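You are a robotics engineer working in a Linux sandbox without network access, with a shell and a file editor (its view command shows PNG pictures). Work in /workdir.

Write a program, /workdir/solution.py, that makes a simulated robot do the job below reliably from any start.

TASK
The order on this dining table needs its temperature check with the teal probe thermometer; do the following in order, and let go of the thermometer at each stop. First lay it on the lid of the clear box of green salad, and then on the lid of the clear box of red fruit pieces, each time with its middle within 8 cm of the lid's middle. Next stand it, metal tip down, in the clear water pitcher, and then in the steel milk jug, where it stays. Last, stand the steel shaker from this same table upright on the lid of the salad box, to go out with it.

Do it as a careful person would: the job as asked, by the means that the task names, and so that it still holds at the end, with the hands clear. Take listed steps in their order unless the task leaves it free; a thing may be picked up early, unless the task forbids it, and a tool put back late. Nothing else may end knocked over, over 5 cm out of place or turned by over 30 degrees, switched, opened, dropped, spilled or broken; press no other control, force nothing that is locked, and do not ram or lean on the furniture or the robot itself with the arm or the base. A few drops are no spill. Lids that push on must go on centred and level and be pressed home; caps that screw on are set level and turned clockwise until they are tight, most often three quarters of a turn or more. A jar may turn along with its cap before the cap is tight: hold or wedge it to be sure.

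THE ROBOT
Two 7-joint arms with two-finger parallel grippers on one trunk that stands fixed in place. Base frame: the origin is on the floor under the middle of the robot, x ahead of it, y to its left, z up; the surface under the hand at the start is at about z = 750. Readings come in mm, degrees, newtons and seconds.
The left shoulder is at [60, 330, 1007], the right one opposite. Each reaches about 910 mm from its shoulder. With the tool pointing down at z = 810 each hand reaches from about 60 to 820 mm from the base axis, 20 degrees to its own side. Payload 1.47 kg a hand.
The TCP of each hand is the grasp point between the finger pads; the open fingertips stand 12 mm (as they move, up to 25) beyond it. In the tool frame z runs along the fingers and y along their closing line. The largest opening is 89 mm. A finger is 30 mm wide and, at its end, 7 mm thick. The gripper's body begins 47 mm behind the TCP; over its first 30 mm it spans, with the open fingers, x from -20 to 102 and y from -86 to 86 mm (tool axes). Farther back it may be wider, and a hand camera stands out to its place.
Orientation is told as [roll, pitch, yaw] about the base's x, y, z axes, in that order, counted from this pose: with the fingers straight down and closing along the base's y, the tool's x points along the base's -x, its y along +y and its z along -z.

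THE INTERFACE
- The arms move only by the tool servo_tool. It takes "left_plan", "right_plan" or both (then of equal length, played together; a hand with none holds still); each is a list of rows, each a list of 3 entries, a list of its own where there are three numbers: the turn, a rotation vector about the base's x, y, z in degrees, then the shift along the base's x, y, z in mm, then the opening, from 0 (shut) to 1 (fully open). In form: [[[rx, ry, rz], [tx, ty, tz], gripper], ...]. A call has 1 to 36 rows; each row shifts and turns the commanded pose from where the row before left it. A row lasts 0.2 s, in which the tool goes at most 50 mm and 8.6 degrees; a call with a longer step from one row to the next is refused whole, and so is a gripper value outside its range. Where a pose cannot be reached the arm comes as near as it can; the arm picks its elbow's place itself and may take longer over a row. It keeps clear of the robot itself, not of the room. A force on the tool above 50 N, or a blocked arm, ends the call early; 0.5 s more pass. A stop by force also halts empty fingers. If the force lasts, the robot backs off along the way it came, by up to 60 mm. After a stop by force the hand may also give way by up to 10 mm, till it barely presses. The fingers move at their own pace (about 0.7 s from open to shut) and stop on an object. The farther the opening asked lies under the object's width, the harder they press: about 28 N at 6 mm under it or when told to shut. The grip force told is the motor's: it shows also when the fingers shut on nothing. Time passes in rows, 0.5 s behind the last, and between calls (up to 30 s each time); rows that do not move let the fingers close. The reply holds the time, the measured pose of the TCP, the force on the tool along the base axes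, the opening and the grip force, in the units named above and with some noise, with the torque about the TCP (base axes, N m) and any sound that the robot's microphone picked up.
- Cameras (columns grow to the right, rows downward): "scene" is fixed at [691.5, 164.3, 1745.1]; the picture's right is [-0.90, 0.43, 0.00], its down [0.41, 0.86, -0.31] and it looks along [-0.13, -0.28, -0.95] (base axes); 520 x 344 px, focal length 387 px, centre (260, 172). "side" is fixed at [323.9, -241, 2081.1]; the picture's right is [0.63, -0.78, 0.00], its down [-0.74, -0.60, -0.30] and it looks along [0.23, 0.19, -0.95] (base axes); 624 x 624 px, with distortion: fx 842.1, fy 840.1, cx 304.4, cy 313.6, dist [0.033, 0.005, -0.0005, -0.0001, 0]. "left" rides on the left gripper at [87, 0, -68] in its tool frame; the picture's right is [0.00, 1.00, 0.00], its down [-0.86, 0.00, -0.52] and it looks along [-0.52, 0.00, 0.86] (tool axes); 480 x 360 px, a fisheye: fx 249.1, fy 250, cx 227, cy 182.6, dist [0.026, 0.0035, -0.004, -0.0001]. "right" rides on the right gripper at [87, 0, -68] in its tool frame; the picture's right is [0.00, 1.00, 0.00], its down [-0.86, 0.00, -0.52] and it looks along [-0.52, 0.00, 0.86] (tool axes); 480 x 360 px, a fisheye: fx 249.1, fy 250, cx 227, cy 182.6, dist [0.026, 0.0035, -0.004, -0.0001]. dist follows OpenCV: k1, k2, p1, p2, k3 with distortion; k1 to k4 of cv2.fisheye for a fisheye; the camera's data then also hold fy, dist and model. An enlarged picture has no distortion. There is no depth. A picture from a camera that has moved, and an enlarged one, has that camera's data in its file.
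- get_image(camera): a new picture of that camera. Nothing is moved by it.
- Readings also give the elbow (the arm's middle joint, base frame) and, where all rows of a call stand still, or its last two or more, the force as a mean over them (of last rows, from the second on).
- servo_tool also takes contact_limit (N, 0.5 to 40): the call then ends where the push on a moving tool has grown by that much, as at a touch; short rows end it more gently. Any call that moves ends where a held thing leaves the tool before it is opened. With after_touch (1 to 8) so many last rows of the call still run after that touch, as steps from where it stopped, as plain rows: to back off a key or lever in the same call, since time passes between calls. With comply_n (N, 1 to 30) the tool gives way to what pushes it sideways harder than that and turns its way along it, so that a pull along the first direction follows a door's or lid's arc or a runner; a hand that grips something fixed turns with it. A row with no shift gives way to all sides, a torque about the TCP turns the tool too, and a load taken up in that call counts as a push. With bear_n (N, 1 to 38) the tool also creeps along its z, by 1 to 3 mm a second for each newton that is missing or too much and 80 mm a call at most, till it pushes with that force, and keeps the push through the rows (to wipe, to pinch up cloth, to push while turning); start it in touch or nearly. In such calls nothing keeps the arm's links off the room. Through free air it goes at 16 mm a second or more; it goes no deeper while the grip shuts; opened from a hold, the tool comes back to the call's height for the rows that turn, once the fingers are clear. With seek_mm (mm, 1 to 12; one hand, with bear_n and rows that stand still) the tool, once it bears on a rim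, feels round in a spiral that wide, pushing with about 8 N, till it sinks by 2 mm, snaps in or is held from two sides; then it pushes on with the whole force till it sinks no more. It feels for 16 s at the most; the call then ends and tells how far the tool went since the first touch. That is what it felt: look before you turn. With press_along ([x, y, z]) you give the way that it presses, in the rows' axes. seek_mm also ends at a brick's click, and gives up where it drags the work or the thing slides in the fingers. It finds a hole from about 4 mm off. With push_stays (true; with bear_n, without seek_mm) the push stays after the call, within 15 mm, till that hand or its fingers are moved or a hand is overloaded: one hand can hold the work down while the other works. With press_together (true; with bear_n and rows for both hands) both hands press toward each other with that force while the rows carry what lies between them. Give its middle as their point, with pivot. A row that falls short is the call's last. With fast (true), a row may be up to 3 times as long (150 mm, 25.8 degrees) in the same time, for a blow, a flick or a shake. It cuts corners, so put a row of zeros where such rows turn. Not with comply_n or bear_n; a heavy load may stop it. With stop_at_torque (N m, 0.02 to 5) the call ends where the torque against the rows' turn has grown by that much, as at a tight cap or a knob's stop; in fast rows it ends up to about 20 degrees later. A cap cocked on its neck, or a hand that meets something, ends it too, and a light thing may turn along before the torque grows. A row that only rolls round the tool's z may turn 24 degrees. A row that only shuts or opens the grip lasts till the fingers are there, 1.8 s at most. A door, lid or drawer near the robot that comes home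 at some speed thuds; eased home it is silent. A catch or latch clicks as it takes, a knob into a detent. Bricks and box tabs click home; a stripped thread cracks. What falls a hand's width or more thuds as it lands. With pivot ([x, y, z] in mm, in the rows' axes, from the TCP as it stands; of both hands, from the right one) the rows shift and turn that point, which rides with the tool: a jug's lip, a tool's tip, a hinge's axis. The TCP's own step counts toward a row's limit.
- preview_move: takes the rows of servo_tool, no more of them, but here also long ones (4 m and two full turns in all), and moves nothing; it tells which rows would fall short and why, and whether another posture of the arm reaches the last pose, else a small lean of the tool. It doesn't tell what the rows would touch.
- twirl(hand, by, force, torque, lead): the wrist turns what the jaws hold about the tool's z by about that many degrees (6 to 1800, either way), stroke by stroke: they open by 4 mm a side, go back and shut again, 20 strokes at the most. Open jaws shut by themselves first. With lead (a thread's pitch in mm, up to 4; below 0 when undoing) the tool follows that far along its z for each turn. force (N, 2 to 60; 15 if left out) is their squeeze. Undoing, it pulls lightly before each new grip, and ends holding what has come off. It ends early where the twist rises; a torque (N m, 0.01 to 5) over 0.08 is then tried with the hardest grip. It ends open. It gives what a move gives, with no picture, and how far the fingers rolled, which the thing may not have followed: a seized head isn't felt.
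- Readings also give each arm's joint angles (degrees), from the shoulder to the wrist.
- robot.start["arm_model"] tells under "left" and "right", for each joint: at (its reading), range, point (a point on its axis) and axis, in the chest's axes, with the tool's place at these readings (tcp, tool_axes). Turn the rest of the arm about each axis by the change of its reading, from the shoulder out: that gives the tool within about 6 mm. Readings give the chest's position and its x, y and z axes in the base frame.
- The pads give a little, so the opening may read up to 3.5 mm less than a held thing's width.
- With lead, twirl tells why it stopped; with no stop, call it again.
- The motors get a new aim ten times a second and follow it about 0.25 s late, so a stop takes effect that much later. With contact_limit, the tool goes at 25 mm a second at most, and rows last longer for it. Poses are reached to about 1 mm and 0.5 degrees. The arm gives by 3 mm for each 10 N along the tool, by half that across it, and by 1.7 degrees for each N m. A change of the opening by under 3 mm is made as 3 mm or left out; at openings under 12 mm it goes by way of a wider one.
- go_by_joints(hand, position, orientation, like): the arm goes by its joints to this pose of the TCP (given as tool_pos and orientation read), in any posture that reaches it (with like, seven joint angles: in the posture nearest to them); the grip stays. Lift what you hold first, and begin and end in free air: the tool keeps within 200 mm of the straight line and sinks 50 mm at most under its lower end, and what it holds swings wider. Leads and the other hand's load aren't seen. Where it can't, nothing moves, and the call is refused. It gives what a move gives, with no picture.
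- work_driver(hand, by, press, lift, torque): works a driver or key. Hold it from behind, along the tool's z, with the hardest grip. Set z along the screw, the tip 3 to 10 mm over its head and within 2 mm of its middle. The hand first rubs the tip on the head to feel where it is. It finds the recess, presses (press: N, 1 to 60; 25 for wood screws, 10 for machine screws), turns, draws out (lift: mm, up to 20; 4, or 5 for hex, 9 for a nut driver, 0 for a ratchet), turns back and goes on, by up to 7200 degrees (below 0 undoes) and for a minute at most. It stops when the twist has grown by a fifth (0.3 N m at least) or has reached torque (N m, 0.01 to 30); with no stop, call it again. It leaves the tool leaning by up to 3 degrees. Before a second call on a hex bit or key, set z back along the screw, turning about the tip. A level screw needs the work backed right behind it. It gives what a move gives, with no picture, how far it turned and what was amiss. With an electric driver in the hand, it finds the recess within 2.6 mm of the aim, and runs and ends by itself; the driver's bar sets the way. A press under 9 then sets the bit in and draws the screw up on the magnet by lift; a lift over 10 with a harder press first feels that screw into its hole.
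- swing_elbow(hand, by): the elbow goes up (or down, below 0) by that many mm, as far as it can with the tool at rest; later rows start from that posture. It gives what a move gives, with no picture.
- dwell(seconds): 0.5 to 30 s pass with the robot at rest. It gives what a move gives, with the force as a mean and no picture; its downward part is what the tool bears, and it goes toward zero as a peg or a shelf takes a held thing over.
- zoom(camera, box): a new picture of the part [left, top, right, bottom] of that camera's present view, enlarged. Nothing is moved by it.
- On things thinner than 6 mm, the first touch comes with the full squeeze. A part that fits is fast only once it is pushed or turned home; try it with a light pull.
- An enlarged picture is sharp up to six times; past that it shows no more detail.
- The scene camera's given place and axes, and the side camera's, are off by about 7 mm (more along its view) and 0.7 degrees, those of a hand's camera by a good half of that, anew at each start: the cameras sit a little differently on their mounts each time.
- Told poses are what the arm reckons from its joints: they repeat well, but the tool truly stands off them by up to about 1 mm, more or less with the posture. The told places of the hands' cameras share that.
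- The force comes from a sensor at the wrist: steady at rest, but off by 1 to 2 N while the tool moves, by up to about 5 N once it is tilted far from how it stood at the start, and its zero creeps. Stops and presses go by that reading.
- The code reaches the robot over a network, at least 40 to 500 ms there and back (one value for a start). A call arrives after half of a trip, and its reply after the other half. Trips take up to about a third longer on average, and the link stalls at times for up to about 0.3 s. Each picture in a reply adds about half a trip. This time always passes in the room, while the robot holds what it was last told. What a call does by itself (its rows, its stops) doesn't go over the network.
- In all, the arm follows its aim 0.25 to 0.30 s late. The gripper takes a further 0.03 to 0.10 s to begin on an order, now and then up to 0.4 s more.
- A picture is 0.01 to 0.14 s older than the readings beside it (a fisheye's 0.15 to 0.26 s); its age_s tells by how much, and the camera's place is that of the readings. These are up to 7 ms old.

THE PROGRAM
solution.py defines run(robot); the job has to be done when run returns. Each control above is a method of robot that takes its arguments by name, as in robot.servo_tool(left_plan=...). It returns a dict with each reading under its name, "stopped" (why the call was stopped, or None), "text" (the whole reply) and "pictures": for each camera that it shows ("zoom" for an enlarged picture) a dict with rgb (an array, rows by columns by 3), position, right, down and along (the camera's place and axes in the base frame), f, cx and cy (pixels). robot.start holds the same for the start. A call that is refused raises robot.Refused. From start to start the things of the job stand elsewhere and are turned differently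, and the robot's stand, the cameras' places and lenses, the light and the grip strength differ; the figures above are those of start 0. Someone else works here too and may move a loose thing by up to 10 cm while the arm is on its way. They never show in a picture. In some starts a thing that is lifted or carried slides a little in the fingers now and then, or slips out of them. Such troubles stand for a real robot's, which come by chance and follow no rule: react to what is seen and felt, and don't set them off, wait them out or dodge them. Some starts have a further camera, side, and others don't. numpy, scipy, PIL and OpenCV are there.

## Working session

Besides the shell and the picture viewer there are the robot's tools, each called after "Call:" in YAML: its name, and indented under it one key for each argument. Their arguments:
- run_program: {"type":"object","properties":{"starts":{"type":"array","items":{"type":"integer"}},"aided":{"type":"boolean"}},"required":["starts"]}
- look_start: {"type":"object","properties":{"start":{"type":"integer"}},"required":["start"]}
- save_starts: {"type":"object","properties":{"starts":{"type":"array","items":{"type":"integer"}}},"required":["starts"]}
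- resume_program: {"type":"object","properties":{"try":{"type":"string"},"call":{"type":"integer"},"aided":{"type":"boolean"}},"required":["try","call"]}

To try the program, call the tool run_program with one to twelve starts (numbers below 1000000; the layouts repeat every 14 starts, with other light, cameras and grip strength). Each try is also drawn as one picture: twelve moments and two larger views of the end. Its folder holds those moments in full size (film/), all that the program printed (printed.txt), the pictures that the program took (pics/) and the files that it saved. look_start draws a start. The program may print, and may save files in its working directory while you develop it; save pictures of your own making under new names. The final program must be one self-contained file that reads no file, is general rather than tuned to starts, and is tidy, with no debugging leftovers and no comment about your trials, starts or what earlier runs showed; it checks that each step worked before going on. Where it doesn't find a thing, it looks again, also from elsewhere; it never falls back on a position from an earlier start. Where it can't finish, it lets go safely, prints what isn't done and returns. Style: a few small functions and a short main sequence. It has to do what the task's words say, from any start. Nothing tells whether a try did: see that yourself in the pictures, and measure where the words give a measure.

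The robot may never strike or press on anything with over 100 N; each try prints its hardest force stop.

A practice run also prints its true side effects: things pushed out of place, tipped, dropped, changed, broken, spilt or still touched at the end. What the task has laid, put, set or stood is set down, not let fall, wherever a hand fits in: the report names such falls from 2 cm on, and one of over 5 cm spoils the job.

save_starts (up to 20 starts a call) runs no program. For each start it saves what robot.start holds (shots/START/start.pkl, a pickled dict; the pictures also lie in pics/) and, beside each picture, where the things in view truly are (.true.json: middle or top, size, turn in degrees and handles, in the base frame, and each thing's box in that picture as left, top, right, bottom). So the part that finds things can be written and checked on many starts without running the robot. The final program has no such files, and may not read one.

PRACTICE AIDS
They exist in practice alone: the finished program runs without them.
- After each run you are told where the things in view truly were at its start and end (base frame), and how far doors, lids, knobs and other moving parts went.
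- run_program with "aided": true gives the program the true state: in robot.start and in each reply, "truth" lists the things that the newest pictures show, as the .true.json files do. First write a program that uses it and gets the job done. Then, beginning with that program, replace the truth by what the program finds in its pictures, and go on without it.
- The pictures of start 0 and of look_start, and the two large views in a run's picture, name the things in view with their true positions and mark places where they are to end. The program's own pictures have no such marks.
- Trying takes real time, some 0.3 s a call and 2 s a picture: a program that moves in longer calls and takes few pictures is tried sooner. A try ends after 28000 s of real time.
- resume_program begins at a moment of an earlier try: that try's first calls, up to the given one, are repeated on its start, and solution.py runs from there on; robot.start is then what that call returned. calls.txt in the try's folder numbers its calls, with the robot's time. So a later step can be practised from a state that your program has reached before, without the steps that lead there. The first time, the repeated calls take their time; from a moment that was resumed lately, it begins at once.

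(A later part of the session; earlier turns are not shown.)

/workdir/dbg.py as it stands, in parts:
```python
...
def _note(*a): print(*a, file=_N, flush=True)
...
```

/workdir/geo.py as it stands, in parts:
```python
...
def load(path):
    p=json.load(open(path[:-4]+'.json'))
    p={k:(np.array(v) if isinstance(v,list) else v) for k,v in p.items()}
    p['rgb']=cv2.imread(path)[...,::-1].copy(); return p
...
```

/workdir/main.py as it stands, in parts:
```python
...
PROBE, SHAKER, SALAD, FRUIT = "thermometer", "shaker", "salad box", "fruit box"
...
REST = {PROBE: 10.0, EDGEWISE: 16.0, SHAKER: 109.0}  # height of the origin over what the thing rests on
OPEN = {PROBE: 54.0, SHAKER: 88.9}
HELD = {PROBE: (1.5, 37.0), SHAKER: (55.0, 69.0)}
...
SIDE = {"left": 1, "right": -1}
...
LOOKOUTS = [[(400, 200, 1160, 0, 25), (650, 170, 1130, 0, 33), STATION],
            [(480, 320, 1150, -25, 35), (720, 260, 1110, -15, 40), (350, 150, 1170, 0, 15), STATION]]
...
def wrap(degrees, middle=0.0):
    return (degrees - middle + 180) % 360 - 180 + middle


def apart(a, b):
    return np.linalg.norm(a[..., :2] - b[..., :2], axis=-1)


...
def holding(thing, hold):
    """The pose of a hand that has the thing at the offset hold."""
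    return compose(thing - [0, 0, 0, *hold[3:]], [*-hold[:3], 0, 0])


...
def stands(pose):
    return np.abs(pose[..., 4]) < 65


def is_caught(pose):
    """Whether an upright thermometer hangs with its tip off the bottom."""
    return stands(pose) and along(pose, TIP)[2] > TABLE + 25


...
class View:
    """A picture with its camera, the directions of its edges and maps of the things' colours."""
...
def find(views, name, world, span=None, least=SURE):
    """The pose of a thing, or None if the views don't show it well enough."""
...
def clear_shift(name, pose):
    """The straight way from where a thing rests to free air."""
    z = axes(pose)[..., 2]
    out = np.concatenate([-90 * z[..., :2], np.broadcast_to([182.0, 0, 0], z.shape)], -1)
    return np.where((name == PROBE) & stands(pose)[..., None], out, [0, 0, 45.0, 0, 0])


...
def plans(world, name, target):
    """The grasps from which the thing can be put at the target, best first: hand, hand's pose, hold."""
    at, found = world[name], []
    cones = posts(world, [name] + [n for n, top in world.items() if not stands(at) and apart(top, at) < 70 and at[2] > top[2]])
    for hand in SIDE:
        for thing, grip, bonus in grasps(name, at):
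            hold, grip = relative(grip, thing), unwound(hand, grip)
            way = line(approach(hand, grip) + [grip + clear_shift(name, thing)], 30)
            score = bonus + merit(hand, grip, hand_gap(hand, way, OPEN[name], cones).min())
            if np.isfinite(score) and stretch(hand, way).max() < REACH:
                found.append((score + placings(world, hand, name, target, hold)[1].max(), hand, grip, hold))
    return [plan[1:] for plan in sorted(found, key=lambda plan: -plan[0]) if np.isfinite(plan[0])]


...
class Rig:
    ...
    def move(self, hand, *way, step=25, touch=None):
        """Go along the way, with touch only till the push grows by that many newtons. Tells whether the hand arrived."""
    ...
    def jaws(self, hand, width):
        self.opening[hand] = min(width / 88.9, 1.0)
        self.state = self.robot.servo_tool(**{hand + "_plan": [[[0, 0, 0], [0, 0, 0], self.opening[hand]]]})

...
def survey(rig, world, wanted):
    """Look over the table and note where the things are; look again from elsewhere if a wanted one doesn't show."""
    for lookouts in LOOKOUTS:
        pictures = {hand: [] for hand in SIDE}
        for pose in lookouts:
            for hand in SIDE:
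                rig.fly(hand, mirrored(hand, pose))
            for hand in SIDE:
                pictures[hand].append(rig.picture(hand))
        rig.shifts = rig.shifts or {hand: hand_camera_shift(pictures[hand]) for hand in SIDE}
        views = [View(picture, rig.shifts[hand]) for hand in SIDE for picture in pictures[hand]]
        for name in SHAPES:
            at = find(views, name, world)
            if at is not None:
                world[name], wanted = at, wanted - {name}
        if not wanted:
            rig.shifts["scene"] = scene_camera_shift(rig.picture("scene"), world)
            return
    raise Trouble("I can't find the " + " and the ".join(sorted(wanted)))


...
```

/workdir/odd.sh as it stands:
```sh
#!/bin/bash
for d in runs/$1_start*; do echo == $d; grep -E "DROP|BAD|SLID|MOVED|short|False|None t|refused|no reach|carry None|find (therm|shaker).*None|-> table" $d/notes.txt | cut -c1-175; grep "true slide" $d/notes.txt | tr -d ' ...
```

```bash
cd /workdir && cat > ev8.py <<'E'
import sys,glob,time,pickle,os
from main import *
runs=[d for p in sys.argv[2:] for d in sorted(glob.glob(f'runs/{p}_start*')) if os.path.exists(d+'/log.pkl')][int(sys.argv[1])::2]
for d in runs:
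    D=pickle.load(open(d+'/log.pkl','rb'))
    for c in D['calls']:
        if c['f']!='find' or c['name']!=PROBE: continue
        e=D['log'][c['ids'][-1]]
        if not any(t['name']=='probe thermometer' and 'centre' in t for j in c['ids'] for t in D['log'][j]['truth'] or []): continue
        T=e['true'][PROBE]; V=[View(D['log'][j]['pic'], D['shifts'][D['log'][j]['cam']]) for j in c['ids']]; t=time.process_time()
        if T[2] < 830: continue
        out=find(V,PROBE,c['world'],c['span'] or None)
        def err(o):
            if o is None: return np.full(5,99.)
            x=o-T; x[3]=wrap(x[3]); return x
        print(d[5:],c['ids'][0],T.round(),'old',err(c['out']).round(1),'new',err(out).round(1),'CAUGHT'*int(out is not None and is_caught(out)),'BAD'*int(np.abs(err(out)).max()>7),round(time.process_time()-t),flush=True)
E
export OMP_NUM_THREADS=1 OPENBLAS_NUM_THREADS=1; (python3 ev8.py 0 011 013 014 016 > e0.txt &  python3 ev8.py 1 011 013 014 016 > e1.txt; wait); cat e0.txt e1.txt | wc -l; grep -hE "CAUGHT|BAD" e0.txt e1.txt
```

```text
110
011_start32 57 [ 686. -159.  915.    0.   27.] old [-0.3  0.8 -1.4 10.1  1.2] new [-0.3  0.8 -1.4 10.1  1.2]  BAD 4
014_start55 57 [721. -77. 915.  13.  27.] old [ -0.8  -7.8   0.6 -22.1  -0. ] new [ -0.8  -7.8   0.6 -22.1  -0. ]  BAD 5
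011_start35 57 [559. -37. 915. -29.  27.] old [ -0.9  -1.9   0.1 -11.1   0.2] new [ -0.9  -1.9   0.1 -11.1   0.2]  BAD 4
014_start61 66 [ 789. -123.  914.    7.   28.] old [ -0.8   2.4   1.7 -14.5  -1. ] new [ -0.8   2.4   1.7 -14.5  -1. ]  BAD 5
```

```bash
cd /workdir && cat > wedge.py <<'E'


# ---- practice only: provoked early release in vessels
_WD = dict(seen=[], rng=None)
_lower3 = lower
def lower(rig, hand, name, hold, goal):
    if _WD["rng"] is None: _WD["rng"] = np.random.default_rng(int(rig.robot.start["pictures"]["scene"]["rgb"].sum()) % 100000 + 1)
    rng = _WD["rng"]
    if name == PROBE and stands(goal) and all(apart(goal, g) > 110 for g in _WD["seen"]):
        _WD["seen"].append(goal)
        end = holding(goal, hold); hover = end + clear_shift(name, goal); k = rng.uniform(0.15, 0.45)
        rig.move(hand, hover, end + k * (hover - end), touch=4)
        _note("    DROP early", round(k * 182))
        return True
    return _lower3(rig, hand, name, hold, goal)
E
cat main.py dbg.py > solution.py; echo 'STEPS = STEPS[3:]' >> solution.py
```

```text
(no output)
```

Call:
resume_program:
  try: "015_start106"
  call: 141
  aided: true

```text
start 106: the program ran to its end; ended at 804 s after 243 calls; force stops 0; side effects: none; picture: runs/019_start106/film.png
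truly, at the start (base frame, mm): probe thermometer middle [492.0, -8.0, 760.0], turned 5.0 degrees; salad box middle [587.0, 184.0, 780.0], turned 138.0 degrees; fruit box middle [402.0, 164.0, 780.0], turned 118.0 degrees; water pitcher top [490.0, -200.0, 754.0], turned -100.0 degrees; oregano shaker middle [390.0, 330.0, 815.0], turned 0.0 degrees; water pitcher middle [490.0, -229.0, 830.0], turned 0.0 degrees; milk jug middle [731.0, -11.0, 825.0], turned 120.0 degrees
truly, at the end (base frame, mm): probe thermometer middle [677.0, -5.0, 898.0], turned 148.0 degrees; salad box middle [587.0, 184.0, 780.0], turned 138.0 degrees; fruit box middle [402.0, 164.0, 780.0], turned 118.0 degrees; oregano shaker middle [390.0, 330.0, 815.0], turned 0.0 degrees; water pitcher middle [490.0, -229.0, 830.0], turned 0.0 degrees
Stopped: the thermometer doesn't stay at the milk jug. Not done: thermometer to the milk jug, shaker to the salad box
```

```bash
cd /workdir && cut -c1-210 runs/019_start106/notes.txt | head -60
```

```text
    find salad box [0, 2, 4, 1, 3, 5] [593.0, 202.6, 810.0, 48.2, 0.0] ev [0.73, 0.11, 0.19, 0.22, 0.04, 0.1] err [6.0, 18.6, 0.0, 0.2, 0.0] BAD (0.7s)
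    find fruit box [0, 2, 4, 1, 3, 5] [402.5, 193.5, 810.0, 27.3, 0.0] ev [0.42, 0.09, 0.09, 0.87, 0.15, 0.19] err [0.5, 29.5, 0.0, -0.7, 0.0] BAD (0.7s)
    find shaker [0, 2, 4, 1, 3, 5] [387.4, 354.6, 859.0, 0.0, 0.0] ev [1.21, 0.08, 0.07, 0.0, 0.21, -0.0] err [-2.6, 24.6, 0.0, 0.0, 0.0] BAD (0.9s)
    find water pitcher [0, 2, 4, 1, 3, 5] [489.4, -184.3, 910.0, 270.0, 0.0] ev [0.4, 0.46, 0.04, 0.53, 0.56, 0.2] err [-0.6, 15.7, 0.0, 0.0, 0.0] BAD (2.0s)
    find milk jug [0, 2, 4, 1, 3, 5] [705.3, -2.3, 900.0, 22.0, 0.0] ev [0.05, 0.19, 0.04, 0.2, 1.42, 0.93] err [-0.8, 23.6, 0.0, -8.8, 0.0] BAD (0.8s)
    find thermometer [0, 2, 4, 1, 3, 5] [630.6, 40.9, 953.0, 326.9, 50.9] ev [1.1, 1.74, 0.1, 1.42, 0.97, 0.04] err [-0.5, 17.0, 14.1, 0.9, 0.5] BAD (9.6s)
thermometer -> milk jug: ('left', [599.4, 61.3, 986.0, -33.1, 40.9], [6.6, -0.0, 49.4, 0.0, 10.0]) t=356 (10.1s)
    find thermometer [7, 8, 9] [636.6, 41.2, 927.8, 325.0, 44.5] ev [1.12, 0.15, 1.33] err [5.5, 17.3, -11.1, -1.0, -5.8] BAD (3.6s)
  pick False width 54.1 (11.4s)
    find thermometer [10, 11, 12] [636.5, 41.2, 927.8, 325.0, 44.5] ev [1.1, 0.16, 1.32] err [5.4, 17.3, -11.1, -1.1, -5.8] BAD (4.1s)
thermometer -> milk jug: ('left', [609.2, 60.4, 964.8, -35.0, 34.5], [6.6, -0.0, 49.4, 0.0, 10.0]) t=358 (8.6s)
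    find thermometer [13, 14, 15] [636.4, 40.8, 928.1, 324.9, 46.8] ev [1.17, 0.14, 1.04] err [5.3, 16.9, -10.8, -1.1, -3.6] BAD (3.4s)
    move left short by [15.6, -10.8, -24.9, 0.1, 0.6] stopped in row 7 (left hand): the force on the tool changed by as much as was asked; the commanded pose now li 54.1 t 383.8
  pick False width 54.1 (32.9s)
    find thermometer [16, 17, 18] [631.6, 46.3, 950.2, 325.3, 51.2] ev [0.51, 0.31, 1.42] err [-3.9, 24.7, 11.8, -0.7, 1.5] BAD (4.0s)
thermometer -> milk jug: ('left', [599.6, 68.5, 981.5, -34.7, 51.2], [0.0, -0.0, 50.0, 0.0, 0.0]) t=389 (8.4s)
    find thermometer [19, 20, 21] [631.4, 45.9, 951.0, 326.1, 51.5] ev [0.59, 0.31, 1.38] err [-4.1, 24.3, 12.6, 0.1, 1.8] BAD (3.6s)
    MOVED fruit box [402.5, 193.5, 810.0, 27.3, 0.0] -> [381.7, 207.2, 810.0, 26.0, 0.0] true [402.0, 164.0, 810.0, 118.0, 0.0] (1.5s)
  pick False width 54.1 (13.4s)
    find thermometer [22, 23, 24] [635.5, 42.1, 945.5, 326.0, 44.6] ev [0.79, 0.17, 1.21] err [-0.0, 20.5, 7.1, 0.0, -5.1] BAD (4.1s)
thermometer -> milk jug: ('right', [605.2, 62.5, 979.5, -34.0, 54.6], [-6.6, 0.0, 49.4, 0.0, -10.0]) t=422 (27.2s)
    find thermometer [25, 26, 27] [631.8, 46.3, 960.0, 325.8, 50.1] ev [0.22, 0.81, 1.24] err [-3.7, 24.7, 21.5, -0.2, 0.4] BAD (3.4s)
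  pick False width 54.1 (11.4s)
    find thermometer [28, 29, 30] [636.2, 41.3, 942.5, 326.3, 45.5] ev [0.04, 0.77, 1.26] err [0.7, 19.7, 4.0, 0.3, -4.2] BAD (3.9s)
    refused {'hand': 'left', 'position': [400.0, 200.0, 1160.0], 'orientation': [0.0, 24.999999999999996, -179.99999999999997], 'like': [20.924501744921166, 0, 0, 100, 0, 60, -20.924501744921173]} it found no w
    no reach left [400.0, 200.0, 1160.0, 0.0, 25.0]
    find salad box [31, 33, 35, 32, 34, 36] [609.6, 187.8, 810.0, 47.4, 0.0] ev [0.42, 0.05, 0.42, 0.11, 0.02, 0.03] err [22.6, 3.8, 0.0, -0.6, 0.0] BAD (0.7s)
    find fruit box [31, 33, 35, 32, 34, 36] [401.4, 193.7, 810.0, 28.1, 0.0] ev [0.09, 0.07, 0.08, 0.89, 0.16, 0.2] err [-0.6, 29.7, 0.0, 0.1, 0.0] BAD (0.6s)
    find shaker [31, 33, 35, 32, 34, 36] [400.8, 345.0, 859.0, 0.0, 0.0] ev [0.92, 0.1, 0.91, 0.0, 0.07, 0.05] err [10.8, 15.0, 0.0, 0.0, 0.0] BAD (0.9s)
    find water pitcher [31, 33, 35, 32, 34, 36] [482.9, -184.1, 910.0, 174.0, 0.0] ev [0.03, 0.35, 0.04, 0.2, 0.81, 0.4] err [-7.1, 15.9, 0.0, -96.0, 0.0] BAD (2.0s)
    find milk jug [31, 33, 35, 32, 34, 36] [707.0, -3.3, 900.0, 22.0, 0.0] ev [0.02, 0.16, -0.02, 0.11, 1.48, 1.03] err [0.0, 23.4, 0.0, -8.4, 0.0] BAD (0.8s)
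    find thermometer [31, 33, 35, 32, 34, 36] [635.6, 37.5, 953.3, 322.8, 52.0] ev [0.31, 0.9, 0.32, 1.16, 1.04, 0.04] err [0.1, 15.9, 14.9, -3.2, 2.3] BAD (9.4s)
thermometer -> milk jug: None t=456 (0.0s)
thermometer -> water pitcher: None t=456 (0.0s)
thermometer -> table: ('left', [608.2, 58.4, 987.9, -37.2, 22.0], [19.0, 0.0, 44.9, 0.0, 30.0]) t=478 (9.0s)
    find thermometer [38, 39, 40] [639.1, 31.5, 916.4, 326.9, 56.0] ev [1.01, 0.08, 1.38] err [3.7, 9.9, -22.1, 0.9, 6.3] BAD (2.8s)
    MOVED salad box [609.6, 187.8, 810.0, 47.4, 0.0] -> [595.6, 202.7, 810.0, 48.1, 0.0] true [587.0, 184.0, 810.0, 138.0, 0.0]
    MOVED shaker [400.8, 345.0, 859.0, 0.0, 0.0] -> [374.9, 365.6, 859.0, 0.0, 0.0] true [390.0, 330.0, 859.0, 0.0, 0.0] (1.4s)
  pick False width 54.1 (11.3s)
    find thermometer [41, 42, 43] [640.0, 32.3, 919.9, 328.4, 56.6] ev [1.06, 0.15, 1.31] err [4.6, 10.7, -18.5, 2.4, 6.9] BAD (3.3s)
thermometer -> milk jug: ('left', [605.6, 53.5, 949.0, -31.6, 46.6], [6.6, 0.0, 49.4, 0.0, 10.0]) t=496 (12.7s)
    find thermometer [44, 45, 46] [640.4, 33.4, 937.0, 326.1, 50.1] ev [0.93, 0.16, 1.4] err [4.9, 11.8, -1.4, 0.1, 0.4] BAD (3.5s)
  pick False width 54.1 (10.5s)
    find thermometer [47, 48, 49] [640.3, 33.9, 938.1, 325.8, 49.3] ev [0.91, 0.17, 1.38] err [4.8, 12.3, -0.4, -0.2, -0.4] BAD (4.0s)
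thermometer -> milk jug: ('left', [609.0, 55.3, 970.7, -34.2, 49.3], [-0.0, -0.0, 50.0, 0.0, 0.0]) t=498 (8.1s)
    find thermometer [50, 51, 52] [640.9, 32.1, 931.9, 325.9, 49.8] ev [0.89, 0.16, 1.42] err [5.4, 10.5, -6.5, -0.1, 0.1] BAD (3.3s)
    move left short by [19.2, -12.2, -19.4, 0.0, 0.1] stopped in row 9 (left hand): the force on the tool changed by as much as was asked; the commanded pose now li 54.1 t 523.2
  pick False width 54.1 (33.4s)
    find thermometer [53, 54, 55] [642.9, 31.8, 934.9, 327.1, 48.3] ev [0.75, 0.17, 1.38] err [6.7, 10.9, -3.8, 0.1, -1.1] BAD (3.9s)
thermometer -> milk jug: ('left', [612.9, 51.3, 969.6, -32.9, 38.3], [6.6, -0.0, 49.4, 0.0, 10.0]) t=540 (15.0s)
    find thermometer [56, 57, 58] [645.0, 25.3, 901.6, 324.8, 35.5] ev [0.88, 0.03, 1.09] err [8.7, 4.4, -37.1, -2.1, -13.9] BAD (2.6s)
  pick False width 54.1 (10.1s)
    find thermometer [59, 60, 61] [651.6, 20.1, 887.4, 327.2, 42.6] ev [0.86, 0.0, 1.06] err [15.3, -0.8, -51.3, 0.2, -6.7] BAD (3.1s)
    find salad box [62, 64, 66, 63, 65, 67] [593.9, 201.8, 810.0, 47.5, 0.0] ev [0.67, 0.09, 0.19, 0.23, 0.04, 0.08] err [6.9, 17.8, 0.0, -0.5, 0.0] BAD (0.7s)
    find fruit box [62, 64, 66, 63, 65, 67] [402.4, 193.1, 810.0, 27.6, 0.0] ev [0.39, 0.08, 0.09, 0.88, 0.16, 0.18] err [0.4, 29.1, 0.0, -0.4, 0.0] BAD (0.6s)
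    find shaker [62, 64, 66, 63, 65, 67] [387.8, 353.9, 859.0, 0.0, 0.0] ev [1.22, 0.08, 0.07, 0.0, 0.24, 0.0] err [-2.2, 23.9, 0.0, 0.0, 0.0] BAD (0.8s)
    find water pitcher [62, 64, 66, 63, 65, 67] [489.3, -184.4, 910.0, 272.0, 0.0] ev [0.4, 0.45, 0.04, 0.52, 0.54, 0.21] err [-0.7, 15.6, 0.0, 2.0, 0.0] BAD (1.9s)
    find milk jug [62, 64, 66, 63, 65, 67] [708.4, -4.0, 900.0, 22.0, 0.0] ev [0.03, 0.12, 0.01, 0.14, 1.49, 0.98] err [-0.7, 23.9, 0.0, -8.8, 0.0] BAD (0.8s)
    find thermometer [62, 64, 66, 63, 65, 67] [634.4, 36.6, 950.9, 328.4, 49.4] ev [0.74, 1.2, 0.07, 0.62, 1.2, 0.08] err [-1.8, 15.7, 12.2, 1.4, -0.0] BAD (9.1s)
thermometer -> milk jug: ('left', [601.1, 57.1, 981.8, -31.6, 59.4], [-6.6, 0.0, 49.4, 0.0, -10.0]) t=594 (8.1s)
```

View /workdir/runs/019_start106/film.png

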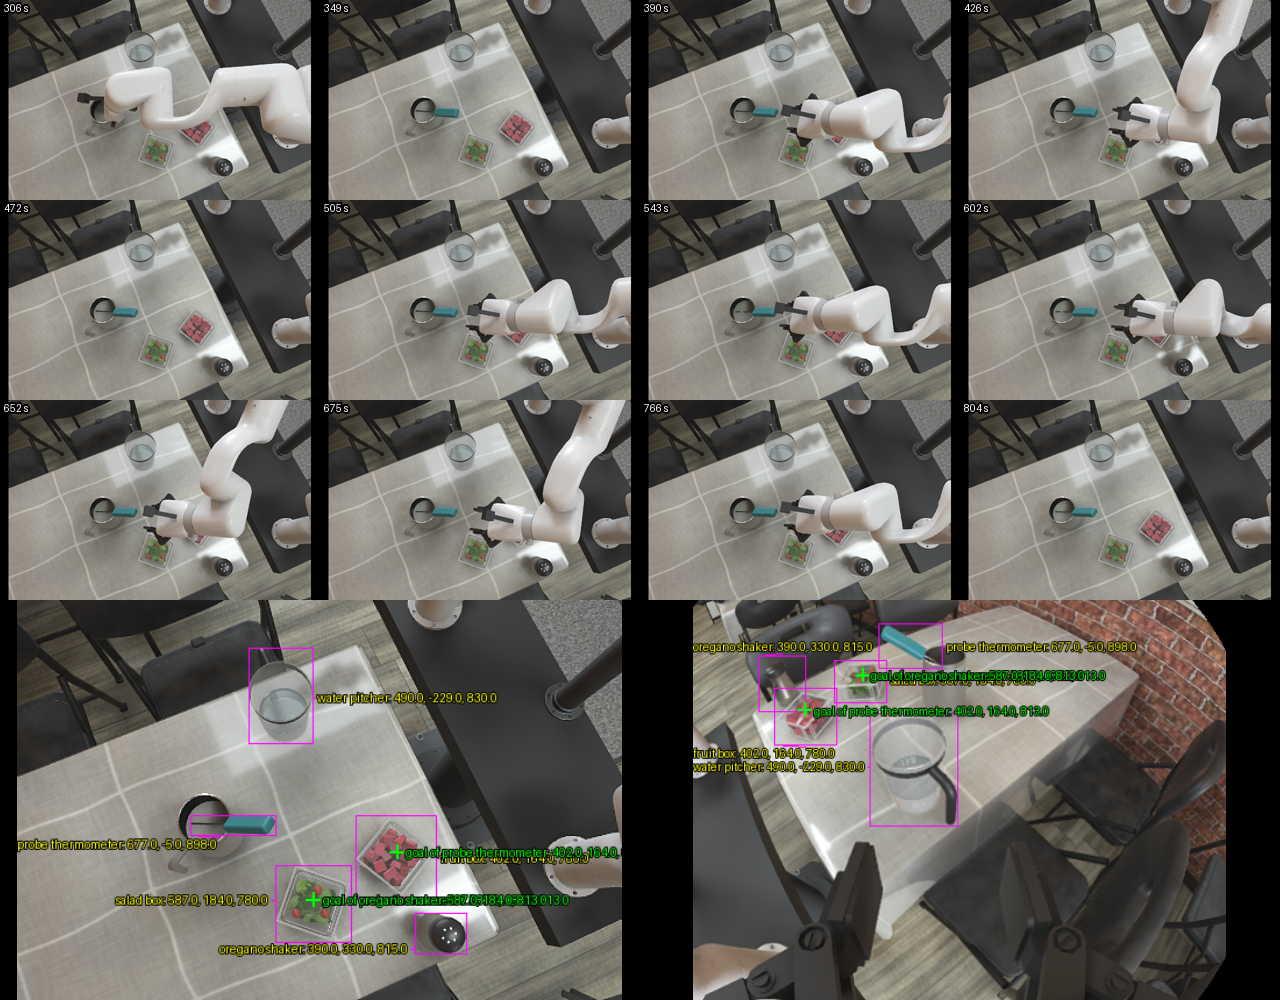

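```bash
cd /workdir && python3 - <<'E'
s = open('main.py').read()
a = '''    for lookouts in LOOKOUTS:
        pictures = {hand: [] for hand in SIDE}
'''
assert s.count(a) == 1
s = s.replace(a, '''    for hand in SIDE:
        rig.jaws(hand, WIDE)
''' + a)
s = s.replace('OPEN = {PROBE: 54.0, SHAKER: 88.9}', 'WIDE = 88.9\nOPEN = {PROBE: 54.0, SHAKER: WIDE}').replace('min(width / 88.9, 1.0)', 'width / WIDE')
open('main.py', 'w').write(s)
E
grep -n "88.9\|WIDE" main.py; cat main.py dbg.py > solution.py; echo 'STEPS = STEPS[3:]' >> solution.py
```

```text
20:WIDE = 88.9
21:OPEN = {PROBE: 54.0, SHAKER: WIDE}
630:        self.opening[hand] = width / WIDE
651:        rig.jaws(hand, WIDE)
```

Call:
resume_program:
  try: "015_start106"
  call: 141
  aided: true

```text
start 106: the program ran to its end; ended at 465 s after 75 calls; force stops 0; side effects: none; picture: runs/020_start106/film.png
truly, at the start (base frame, mm): probe thermometer middle [492.0, -8.0, 760.0], turned 5.0 degrees; salad box middle [587.0, 184.0, 780.0], turned 138.0 degrees; fruit box middle [402.0, 164.0, 780.0], turned 118.0 degrees; water pitcher top [490.0, -200.0, 754.0], turned -100.0 degrees; oregano shaker middle [390.0, 330.0, 815.0], turned 0.0 degrees; water pitcher middle [490.0, -229.0, 830.0], turned 0.0 degrees; milk jug middle [731.0, -11.0, 825.0], turned 120.0 degrees
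truly, at the end (base frame, mm): probe thermometer middle [699.0, -21.0, 859.0], turned 147.0 degrees; salad box middle [587.0, 184.0, 780.0], turned 138.0 degrees; fruit box middle [402.0, 164.0, 780.0], turned 118.0 degrees; oregano shaker middle [592.0, 182.0, 875.0], turned -20.0 degrees; water pitcher middle [490.0, -229.0, 830.0], turned 0.0 degrees
```

```bash
cd /workdir && cut -c1-210 runs/020_start106/notes.txt | head -60; cat main.py dbg.py wedge.py > solution.py
```

```text
    find salad box [0, 2, 4, 1, 3, 5] [593.5, 181.2, 810.0, 43.0, 0.0] ev [0.55, 0.27, 0.27, 0.4, 0.08, 0.12] err [6.5, -2.8, 0.0, -5.0, 0.0] (0.7s)
    find fruit box [0, 2, 4, 1, 3, 5] [408.4, 168.5, 810.0, 27.5, 0.0] ev [0.56, 0.54, 0.19, 0.79, 0.02, 0.29] err [6.4, 4.5, 0.0, -0.5, 0.0] (0.6s)
    find shaker [0, 2, 4, 1, 3, 5] [392.7, 331.4, 859.0, 0.0, 0.0] ev [1.19, 0.43, 1.05, 0.0, 0.37, 0.0] err [2.7, 1.4, 0.0, 0.0, 0.0] (0.9s)
    find water pitcher [0, 2, 4, 1, 3, 5] [495.4, -198.3, 910.0, 268.0, 0.0] ev [0.5, 0.71, 0.38, 0.63, 0.89, 0.41] err [5.4, 1.7, 0.0, -2.0, 0.0] (1.9s)
    find milk jug [0, 2, 4, 1, 3, 5] [709.3, -23.8, 900.0, 30.0, 0.0] ev [0.69, 1.13, 0.37, 0.37, 1.26, 0.32] err [3.2, 2.1, 0.0, -0.8, 0.0] (0.8s)
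    find thermometer [0, 2, 4, 1, 3, 5] [635.0, 25.4, 938.3, 326.9, 50.5] ev [0.98, 0.65, 0.36, 1.38, 1.15, 0.31] err [3.9, 1.5, -0.6, 0.9, 0.1] (7.6s)
thermometer -> milk jug: ('left', [603.9, 45.7, 971.6, -33.1, 40.5], [6.6, 0.0, 49.4, 0.0, 10.0]) t=357 (10.9s)
    find thermometer [7, 8, 9] [633.0, 24.9, 939.6, 326.6, 51.5] ev [1.61, 0.36, 1.37] err [1.9, 1.0, 0.7, 0.6, 1.2] (3.2s)
    still True [10] (0.0s)
  pick True width 32.3 (37.3s)
  carry [676.2, -4.6, 920.3, 330.0, 23.3] width 32.0 (5.0s)
    SLID [0.6, -0.8, 0.5, 2.2, -2.6] (0.6s)
    true slide [-1.7, 1.1, 0.6, -0.8, 1.0]
  lower True off [-0.5, -0.4, -1.0, -0.1, -0.1] (28.4s)
    find thermometer [14, 15, 16] [675.9, -4.5, 913.0, 327.2, 28.6] ev [1.41, 0.05, 0.02] err [1.8, 0.9, -1.2, -0.6, 0.6] (5.1s)
  placed True (0.0s)
shaker -> salad box: ('right', [392.2, 330.5, 860.7, 60.0, 30.0], [0.0, 0.0, 2.0, 0.0, -30.0]) t=416 (26.8s)
    find shaker [17, 18, 19] [391.4, 331.0, 859.0, 0.0, 0.0] ev [0.83, 1.54, 1.2] err [1.4, 1.0, 0.0, 0.0, 0.0] (0.3s)
    still True [20] (0.0s)
  pick True width 63.2 (29.3s)
  carry [593.5, 181.2, 919.0, 40.0, 0.0] width 63.2 (8.9s)
  lower True off [-0.7, 1.0, 0.1, 0.1, 0.0] (13.0s)
    find shaker [24, 25, 26] [593.5, 182.5, 919.0, 0.0, 0.0] ev [0.72, 1.75, 1.28] err [1.5, 0.5, 0.0, 0.0, 0.0] (0.4s)
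  placed True (0.0s)
    find thermometer [27, 28, 29] [670.6, -2.4, 920.6, 316.1, 23.1] ev [0.4, 0.17, 0.8] err [-3.5, 2.9, 6.4, -11.7, -4.9] BAD (4.5s)
  placed True (0.0s)
    find shaker [30, 31, 32] [598.1, 179.9, 919.0, 0.0, 0.0] ev [1.28, 0.06, 0.74] err [6.1, -2.1, 0.0, 0.0, 0.0] (0.4s)
  placed True (0.0s)
```

Call:
run_program:
  starts: [68,69,70,71,72,73,74,75]
  aided: true

```text
start 68: the program ran to its end; ended at 305 s after 151 calls; force stops 0; side effects: none; picture: runs/021_start68/film.png
truly, at the start (base frame, mm): probe thermometer middle [460.0, -138.0, 760.0], turned -76.0 degrees; salad box middle [639.0, 139.0, 780.0], turned 73.0 degrees; fruit box middle [413.0, 53.0, 780.0], turned -173.0 degrees; water pitcher top [590.0, -250.0, 754.0], turned -100.0 degrees; oregano shaker middle [490.0, 280.0, 815.0], turned 0.0 degrees; water pitcher middle [590.0, -279.0, 830.0], turned 0.0 degrees; milk jug middle [742.0, -95.0, 825.0], turned 102.0 degrees
truly, at the end (base frame, mm): probe thermometer middle [707.0, -96.0, 859.0], turned 152.0 degrees; salad box middle [639.0, 139.0, 780.0], turned 73.0 degrees; fruit box middle [413.0, 53.0, 780.0], turned -173.0 degrees; oregano shaker middle [640.0, 142.0, 875.0], turned -20.0 degrees; water pitcher middle [590.0, -279.0, 830.0], turned 0.0 degrees

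start 69: the program ran to its end; ended at 415 s after 172 calls; force stops 0; side effects: none; picture: runs/021_start69/film.png
truly, at the start (base frame, mm): probe thermometer middle [312.0, -4.0, 760.0], turned -85.0 degrees; salad box middle [603.0, 82.0, 780.0], turned 132.0 degrees; fruit box middle [446.0, 31.0, 780.0], turned -108.0 degrees; water pitcher top [490.0, -300.0, 754.0], turned -100.0 degrees; oregano shaker middle [390.0, 230.0, 815.0], turned 0.0 degrees; water pitcher middle [490.0, -329.0, 830.0], turned 0.0 degrees
truly, at the end (base frame, mm): probe thermometer middle [749.0, -73.0, 859.0], turned -170.0 degrees; salad box middle [603.0, 82.0, 780.0], turned 132.0 degrees; fruit box middle [446.0, 31.0, 780.0], turned -108.0 degrees; water pitcher top [490.0, -300.0, 754.0], turned -100.0 degrees; oregano shaker middle [604.0, 80.0, 875.0], turned -20.0 degrees; water pitcher middle [490.0, -329.0, 830.0], turned 0.0 degrees

start 70: the program ran to its end; ended at 323 s after 151 calls; force stops 0; side effects: none; picture: runs/021_start70/film.png
truly, at the start (base frame, mm): probe thermometer middle [474.0, -134.0, 760.0], turned 77.0 degrees; salad box middle [868.0, 10.0, 780.0], turned 90.0 degrees; fruit box middle [598.0, 7.0, 780.0], turned -86.0 degrees; water pitcher top [590.0, -300.0, 754.0], turned -100.0 degrees; oregano shaker middle [490.0, 230.0, 815.0], turned 0.0 degrees; water pitcher middle [590.0, -329.0, 830.0], turned 0.0 degrees
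truly, at the end (base frame, mm): probe thermometer middle [800.0, -160.0, 859.0], turned -180.0 degrees; salad box middle [868.0, 10.0, 780.0], turned 90.0 degrees; fruit box middle [598.0, 7.0, 780.0], turned -86.0 degrees; water pitcher top [590.0, -300.0, 754.0], turned -100.0 degrees; oregano shaker middle [867.0, 7.0, 875.0], turned -65.0 degrees; water pitcher middle [590.0, -329.0, 830.0], turned 0.0 degrees

start 71: the program ran to its end; ended at 315 s after 159 calls; force stops 0; side effects: none; picture: runs/021_start71/film.png
truly, at the start (base frame, mm): probe thermometer middle [428.0, -186.0, 760.0], turned -176.0 degrees; salad box middle [810.0, 47.0, 780.0], turned -125.0 degrees; fruit box middle [384.0, 50.0, 780.0], turned 0.0 degrees; water pitcher top [540.0, -300.0, 754.0], turned -100.0 degrees; oregano shaker middle [440.0, 230.0, 815.0], turned 0.0 degrees; water pitcher middle [540.0, -329.0, 830.0], turned 0.0 degrees; milk jug middle [652.0, 49.0, 825.0], turned 4.0 degrees
truly, at the end (base frame, mm): probe thermometer middle [641.0, 75.0, 859.0], turned -146.0 degrees; salad box middle [810.0, 47.0, 780.0], turned -125.0 degrees; fruit box middle [384.0, 50.0, 780.0], turned 0.0 degrees; water pitcher top [540.0, -300.0, 754.0], turned -100.0 degrees; oregano shaker middle [815.0, 48.0, 875.0], turned -80.0 degrees; water pitcher middle [540.0, -328.0, 830.0], turned 0.0 degrees

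start 72: the program ran to its end; ended at 503 s after 225 calls; force stops 0; side effects: none; picture: runs/021_start72/film.png
truly, at the start (base frame, mm): probe thermometer middle [408.0, -43.0, 760.0], turned -6.0 degrees; salad box middle [572.0, 67.0, 780.0], turned 68.0 degrees; fruit box middle [380.0, 123.0, 780.0], turned -56.0 degrees; water pitcher top [540.0, -200.0, 754.0], turned -100.0 degrees; oregano shaker middle [440.0, 330.0, 815.0], turned 0.0 degrees; water pitcher middle [540.0, -229.0, 830.0], turned 0.0 degrees; milk jug middle [778.0, 134.0, 825.0], turned 60.0 degrees
truly, at the end (base frame, mm): probe thermometer middle [744.0, 147.0, 859.0], turned -179.0 degrees; salad box middle [572.0, 67.0, 780.0], turned 68.0 degrees; fruit box middle [380.0, 123.0, 780.0], turned -56.0 degrees; oregano shaker middle [571.0, 66.0, 875.0], turned -33.0 degrees; water pitcher middle [540.0, -229.0, 830.0], turned 0.0 degrees

start 73: the program ran to its end; ended at 317 s after 146 calls; force stops 0; side effects: none; picture: runs/021_start73/film.png
truly, at the start (base frame, mm): probe thermometer middle [315.0, -222.0, 760.0], turned 95.0 degrees; salad box middle [748.0, 107.0, 780.0], turned 48.0 degrees; fruit box middle [417.0, 84.0, 780.0], turned 115.0 degrees; oregano shaker middle [390.0, 280.0, 815.0], turned 0.0 degrees; water pitcher middle [490.0, -279.0, 830.0], turned 0.0 degrees; milk jug middle [657.0, -163.0, 825.0], turned -1.0 degrees
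truly, at the end (base frame, mm): probe thermometer middle [651.0, -129.0, 859.0], turned 141.0 degrees; salad box middle [748.0, 107.0, 780.0], turned 48.0 degrees; fruit box middle [417.0, 84.0, 780.0], turned 115.0 degrees; water pitcher top [490.0, -250.0, 754.0], turned -100.0 degrees; oregano shaker middle [749.0, 107.0, 875.0], turned -110.0 degrees; water pitcher middle [490.0, -279.0, 830.0], turned 0.0 degrees

start 74: the program ran to its end; ended at 419 s after 165 calls; force stops 0; side effects: shaker tipped; shaker was dropped, not set down; picture: runs/021_start74/film.png
truly, at the start (base frame, mm): probe thermometer middle [378.0, -152.0, 760.0], turned -111.0 degrees; salad box middle [676.0, 75.0, 780.0], turned -155.0 degrees; fruit box middle [534.0, 20.0, 780.0], turned 88.0 degrees; water pitcher top [540.0, -300.0, 754.0], turned -100.0 degrees; oregano shaker middle [440.0, 230.0, 815.0], turned 0.0 degrees; water pitcher middle [540.0, -329.0, 830.0], turned 0.0 degrees; milk jug middle [750.0, -171.0, 825.0], turned 65.0 degrees
truly, at the end (base frame, mm): probe thermometer middle [715.0, -158.0, 859.0], turned -177.0 degrees; salad box middle [673.0, 73.0, 780.0], turned -156.0 degrees; fruit box middle [534.0, 20.0, 780.0], turned 88.0 degrees; water pitcher top [540.0, -300.0, 754.0], turned -101.0 degrees; oregano shaker middle [889.0, 218.0, 784.0], turned -73.0 degrees; water pitcher middle [539.0, -329.0, 830.0], turned -1.0 degrees
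Stopped: I can't get hold of the shaker where it is. Not done: shaker to the salad box

start 75: the program ran to its end; ended at 295 s after 150 calls; force stops 0; side effects: none; picture: runs/021_start75/film.png
truly, at the start (base frame, mm): probe thermometer middle [464.0, -211.0, 760.0], turned 0.0 degrees; salad box middle [512.0, -32.0, 780.0], turned -122.0 degrees; fruit box middle [358.0, 105.0, 780.0], turned 178.0 degrees; water pitcher top [540.0, -300.0, 754.0], turned -100.0 degrees; oregano shaker middle [440.0, 230.0, 815.0], turned 0.0 degrees; water pitcher middle [540.0, -329.0, 830.0], turned 0.0 degrees
truly, at the end (base frame, mm): probe thermometer middle [818.0, -119.0, 859.0], turned -167.0 degrees; salad box middle [512.0, -32.0, 780.0], turned -122.0 degrees; fruit box middle [358.0, 105.0, 780.0], turned 178.0 degrees; water pitcher top [540.0, -300.0, 754.0], turned -100.0 degrees; oregano shaker middle [514.0, -32.0, 875.0], turned -30.0 degrees; water pitcher middle [540.0, -329.0, 830.0], turned 0.0 degrees
```

```bash
cd /workdir && ./odd.sh 021 | grep -v SLID; echo; tail -32 runs/021_start74/notes.txt | cut -c1-220; sed -n 108,135p runs/021_start74/calls.txt
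```

```text
== runs/021_start68
    DROP early 48
    DROP early 41
== runs/021_start69
    still False [10] (0.1s)
  pick False width 54.0 (48.3s)
    DROP early 32
    DROP early 73
== runs/021_start70
    DROP early 65
    DROP early 39
== runs/021_start71
    refused {'hand': 'left', 'position': [328.08275890464233, -194.28355300885158, 1100.0], 'orientation': [0.0, 30.000000000000018, -175.95957917672112], 'like': [62.91790327
    DROP early 44
    DROP early 75
  pick False width 89.0 (11.3s)
== runs/021_start72
    DROP early 55
    DROP early 69
  placed False (0.0s)
    find thermometer [53, 54, 55] [677.1, 150.3, 927.2, -4.8, 43.5] ev [1.44, 0.22, 1.37] err [10.9, 0.5, -13.0, -0.3, -5.2] BAD (4.3s)
  pick False width 54.0 (13.4s)
    find thermometer [56, 57, 58] [675.4, 150.5, 928.8, -4.9, 43.3] ev [1.41, 0.24, 1.35] err [9.3, 0.7, -11.4, -0.3, -5.5] BAD (4.7s)
  pick False width 54.0 (13.7s)
  pick False width 88.8 (13.3s)
== runs/021_start73
    DROP early 52
    DROP early 38
== runs/021_start74
    DROP early 70
    DROP early 65
    move left short by [1.1, -1.4, -23.1, 0.1, 0.1] stopped in row 14 (left hand): the held thing left the tool; the commanded pose is now the measured one 0.0 t 322.8
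  carry None width 0.0 (8.0s)
    find shaker [51, 52, 53] [710.3, -177.7, 859.0, 0.0, 0.0] ev [0.35, 0.0, 0.68] err [-178.7, -395.7, 31.0, 0.0, -93.0] BAD (0.4s)
shaker -> salad box: None t=332 (0.3s)
shaker -> table: None t=332 (0.3s)
    find shaker [54, 56, 58, 55, 57, 59] [748.7, -203.5, 859.0, 0.0, 0.0] ev [0.41, 0.47, 0.04, 0.0, 0.0, 0.0] err [-140.3, -421.5, 31.0, 0.0, -93.0] BAD (0.9s)
shaker -> salad box: None t=360 (0.3s)
shaker -> table: None t=360 (0.3s)
    find shaker [61, 63, 65, 62, 64, 66] [748.3, -203.8, 859.0, 0.0, 0.0] ev [0.43, 0.46, 0.04, 0.0, 0.0, 0.0] err [-140.7, -421.8, 31.0, 0.0, -93.0] BAD (0.9s)
shaker -> salad box: None t=402 (0.3s)
shaker -> table: None t=402 (0.3s)
Stopped: I can't get hold of the shaker where it is. Not done: shaker to the salad box
== runs/021_start75
    DROP early 41
    DROP early 61

    still True [40] (0.1s)
  pick True width 31.9 (40.0s)
  carry [686.0, -161.7, 920.3, 0.0, 23.3] width 31.9 (7.4s)
    SLID [-0.0, 0.5, -0.4, 1.3, -2.3] (0.6s)
    DROP early 65
    find thermometer [44, 45, 46] [688.2, -161.7, 913.7, 0.6, 28.2] ev [0.06, 1.21, 0.85] err [1.8, -1.8, -0.8, -3.1, 0.8] (6.5s)
  placed True (0.0s)
shaker -> salad box: ('left', [441.1, 228.6, 861.0, -15.0, 10.0], [-0.0, -0.0, 2.0, 0.0, -10.0]) t=301 (25.7s)
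    find shaker [47, 48, 49] [441.3, 230.0, 859.0, 0.0, 0.0] ev [1.39, 0.04, 0.3] err [1.3, -0.0, 0.0, 0.0, 0.0] (0.4s)
    still True [50] (0.0s)
  pick True width 63.5 (30.5s)
    move left short by [1.1, -1.4, -23.1, 0.1, 0.1] stopped in row 14 (left hand): the held thing left the tool; the commanded pose is now the measured one 0.0 t 322.8
  carry None width 0.0 (8.0s)
    find shaker [51, 52, 53] [710.3, -177.7, 859.0, 0.0, 0.0] ev [0.35, 0.0, 0.68] err [-178.7, -395.7, 31.0, 0.0, -93.0] BAD (0.4s)
shaker -> salad box: None t=332 (0.3s)
shaker -> table: None t=332 (0.3s)
    find salad box [54, 56, 58, 55, 57, 59] [677.6, 70.8, 810.0, 23.7, 0.0] ev [0.44, 0.22, 0.16, 0.33, 0.21, 0.09] err [4.6, -2.2, 0.0, -0.3, 0.0] (0.7s)
    find fruit box [54, 56, 58, 55, 57, 59] [536.0, 16.8, 810.0, -1.6, 0.0] ev [0.63, 0.31, 0.45, 0.82, 0.06, 0.33] err [2.0, -3.2, 0.0, 0.4, 0.0] (0.7s)
    find shaker [54, 56, 58, 55, 57, 59] [748.7, -203.5, 859.0, 0.0, 0.0] ev [0.41, 0.47, 0.04, 0.0, 0.0, 0.0] err [-140.3, -421.5, 31.0, 0.0, -93.0] BAD (0.9s)
    find water pitcher [54, 56, 58, 55, 57, 59] [542.5, -300.8, 910.0, 270.0, 0.0] ev [0.49, 0.74, 0.27, 0.64, 0.44, 0.56] err [2.8, -0.8, 0.0, 1.5, 0.0] (2.3s)
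    find milk jug [54, 56, 58, 55, 57, 59] [724.8, -161.1, 900.0, 336.0, 0.0] ev [0.9, 1.03, 0.25, 0.22, 1.13, 0.57] err [1.2, -2.1, 0.0, 0.4, 0.0] (0.9s)
    find thermometer [54, 56, 58, 55, 57, 59] [688.4, -161.2, 912.7, 1.7, 28.8] ev [0.13, 0.5, 0.05, 0.49, 1.16, 0.23] err [2.0, -1.4, -1.8, -2.0, 1.4] (9.9s)
shaker -> salad box: None t=360 (0.3s)
shaker -> table: None t=360 (0.3s)
    find salad box [61, 63, 65, 62, 64, 66] [679.0, 70.2, 810.0, 23.8, 0.0] ev [0.45, 0.21, 0.15, 0.31, 0.29, 0.1] err [6.0, -2.8, 0.0, -0.2, 0.0] (0.8s)
    find fruit box [61, 63, 65, 62, 64, 66] [536.1, 17.1, 810.0, -1.5, 0.0] ev [0.6, 0.31, 0.47, 0.81, 0.06, 0.33] err [2.1, -2.9, 0.0, 0.5, 0.0] (0.7s)
    find shaker [61, 63, 65, 62, 64, 66] [748.3, -203.8, 859.0, 0.0, 0.0] ev [0.43, 0.46, 0.04, 0.0, 0.0, 0.0] err [-140.7, -421.8, 31.0, 0.0, -93.0] BAD (0.9s)
    find water pitcher [61, 63, 65, 62, 64, 66] [542.3, -301.0, 910.0, 270.0, 0.0] ev [0.51, 0.71, 0.3, 0.66, 0.42, 0.54] err [2.6, -0.9, 0.0, 1.5, 0.0] (2.1s)
    find milk jug [61, 63, 65, 62, 64, 66] [724.2, -161.0, 900.0, 336.0, 0.0] ev [0.77, 1.0, 0.24, 0.24, 1.11, 0.54] err [0.6, -2.0, 0.0, 0.4, 0.0] (0.9s)
    find thermometer [61, 63, 65, 62, 64, 66] [688.2, -161.1, 912.9, 1.6, 28.7] ev [0.12, 0.5, 0.06, 0.41, 1.15, 0.23] err [1.9, -1.3, -1.6, -2.1, 1.3] (9.4s)
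shaker -> salad box: None t=402 (0.3s)
shaker -> table: None t=402 (0.3s)
108 275.9 s servo_tool
109 277.5 s servo_tool
110 282.1 s servo_tool
111 282.6 s get_image
112 283.3 s get_image
113 284.0 s get_image
114 295.2 s go_by_joints
115 297.9 s go_by_joints
116 298.4 s preview_move
117 300.6 s servo_tool
118 301.1 s preview_move
119 302.8 s servo_tool
120 305.8 s servo_tool
121 306.3 s get_image
122 307.0 s get_image
123 307.7 s get_image
124 314.1 s servo_tool
125 314.5 s get_image
126 316.9 s servo_tool
127 318.5 s servo_tool
128 319.1 s preview_move
129 322.8 s servo_tool
130 325.3 s dwell
131 327.2 s servo_tool
132 331.8 s servo_tool
133 332.3 s get_image
134 333.0 s get_image
135 333.7 s get_image
```

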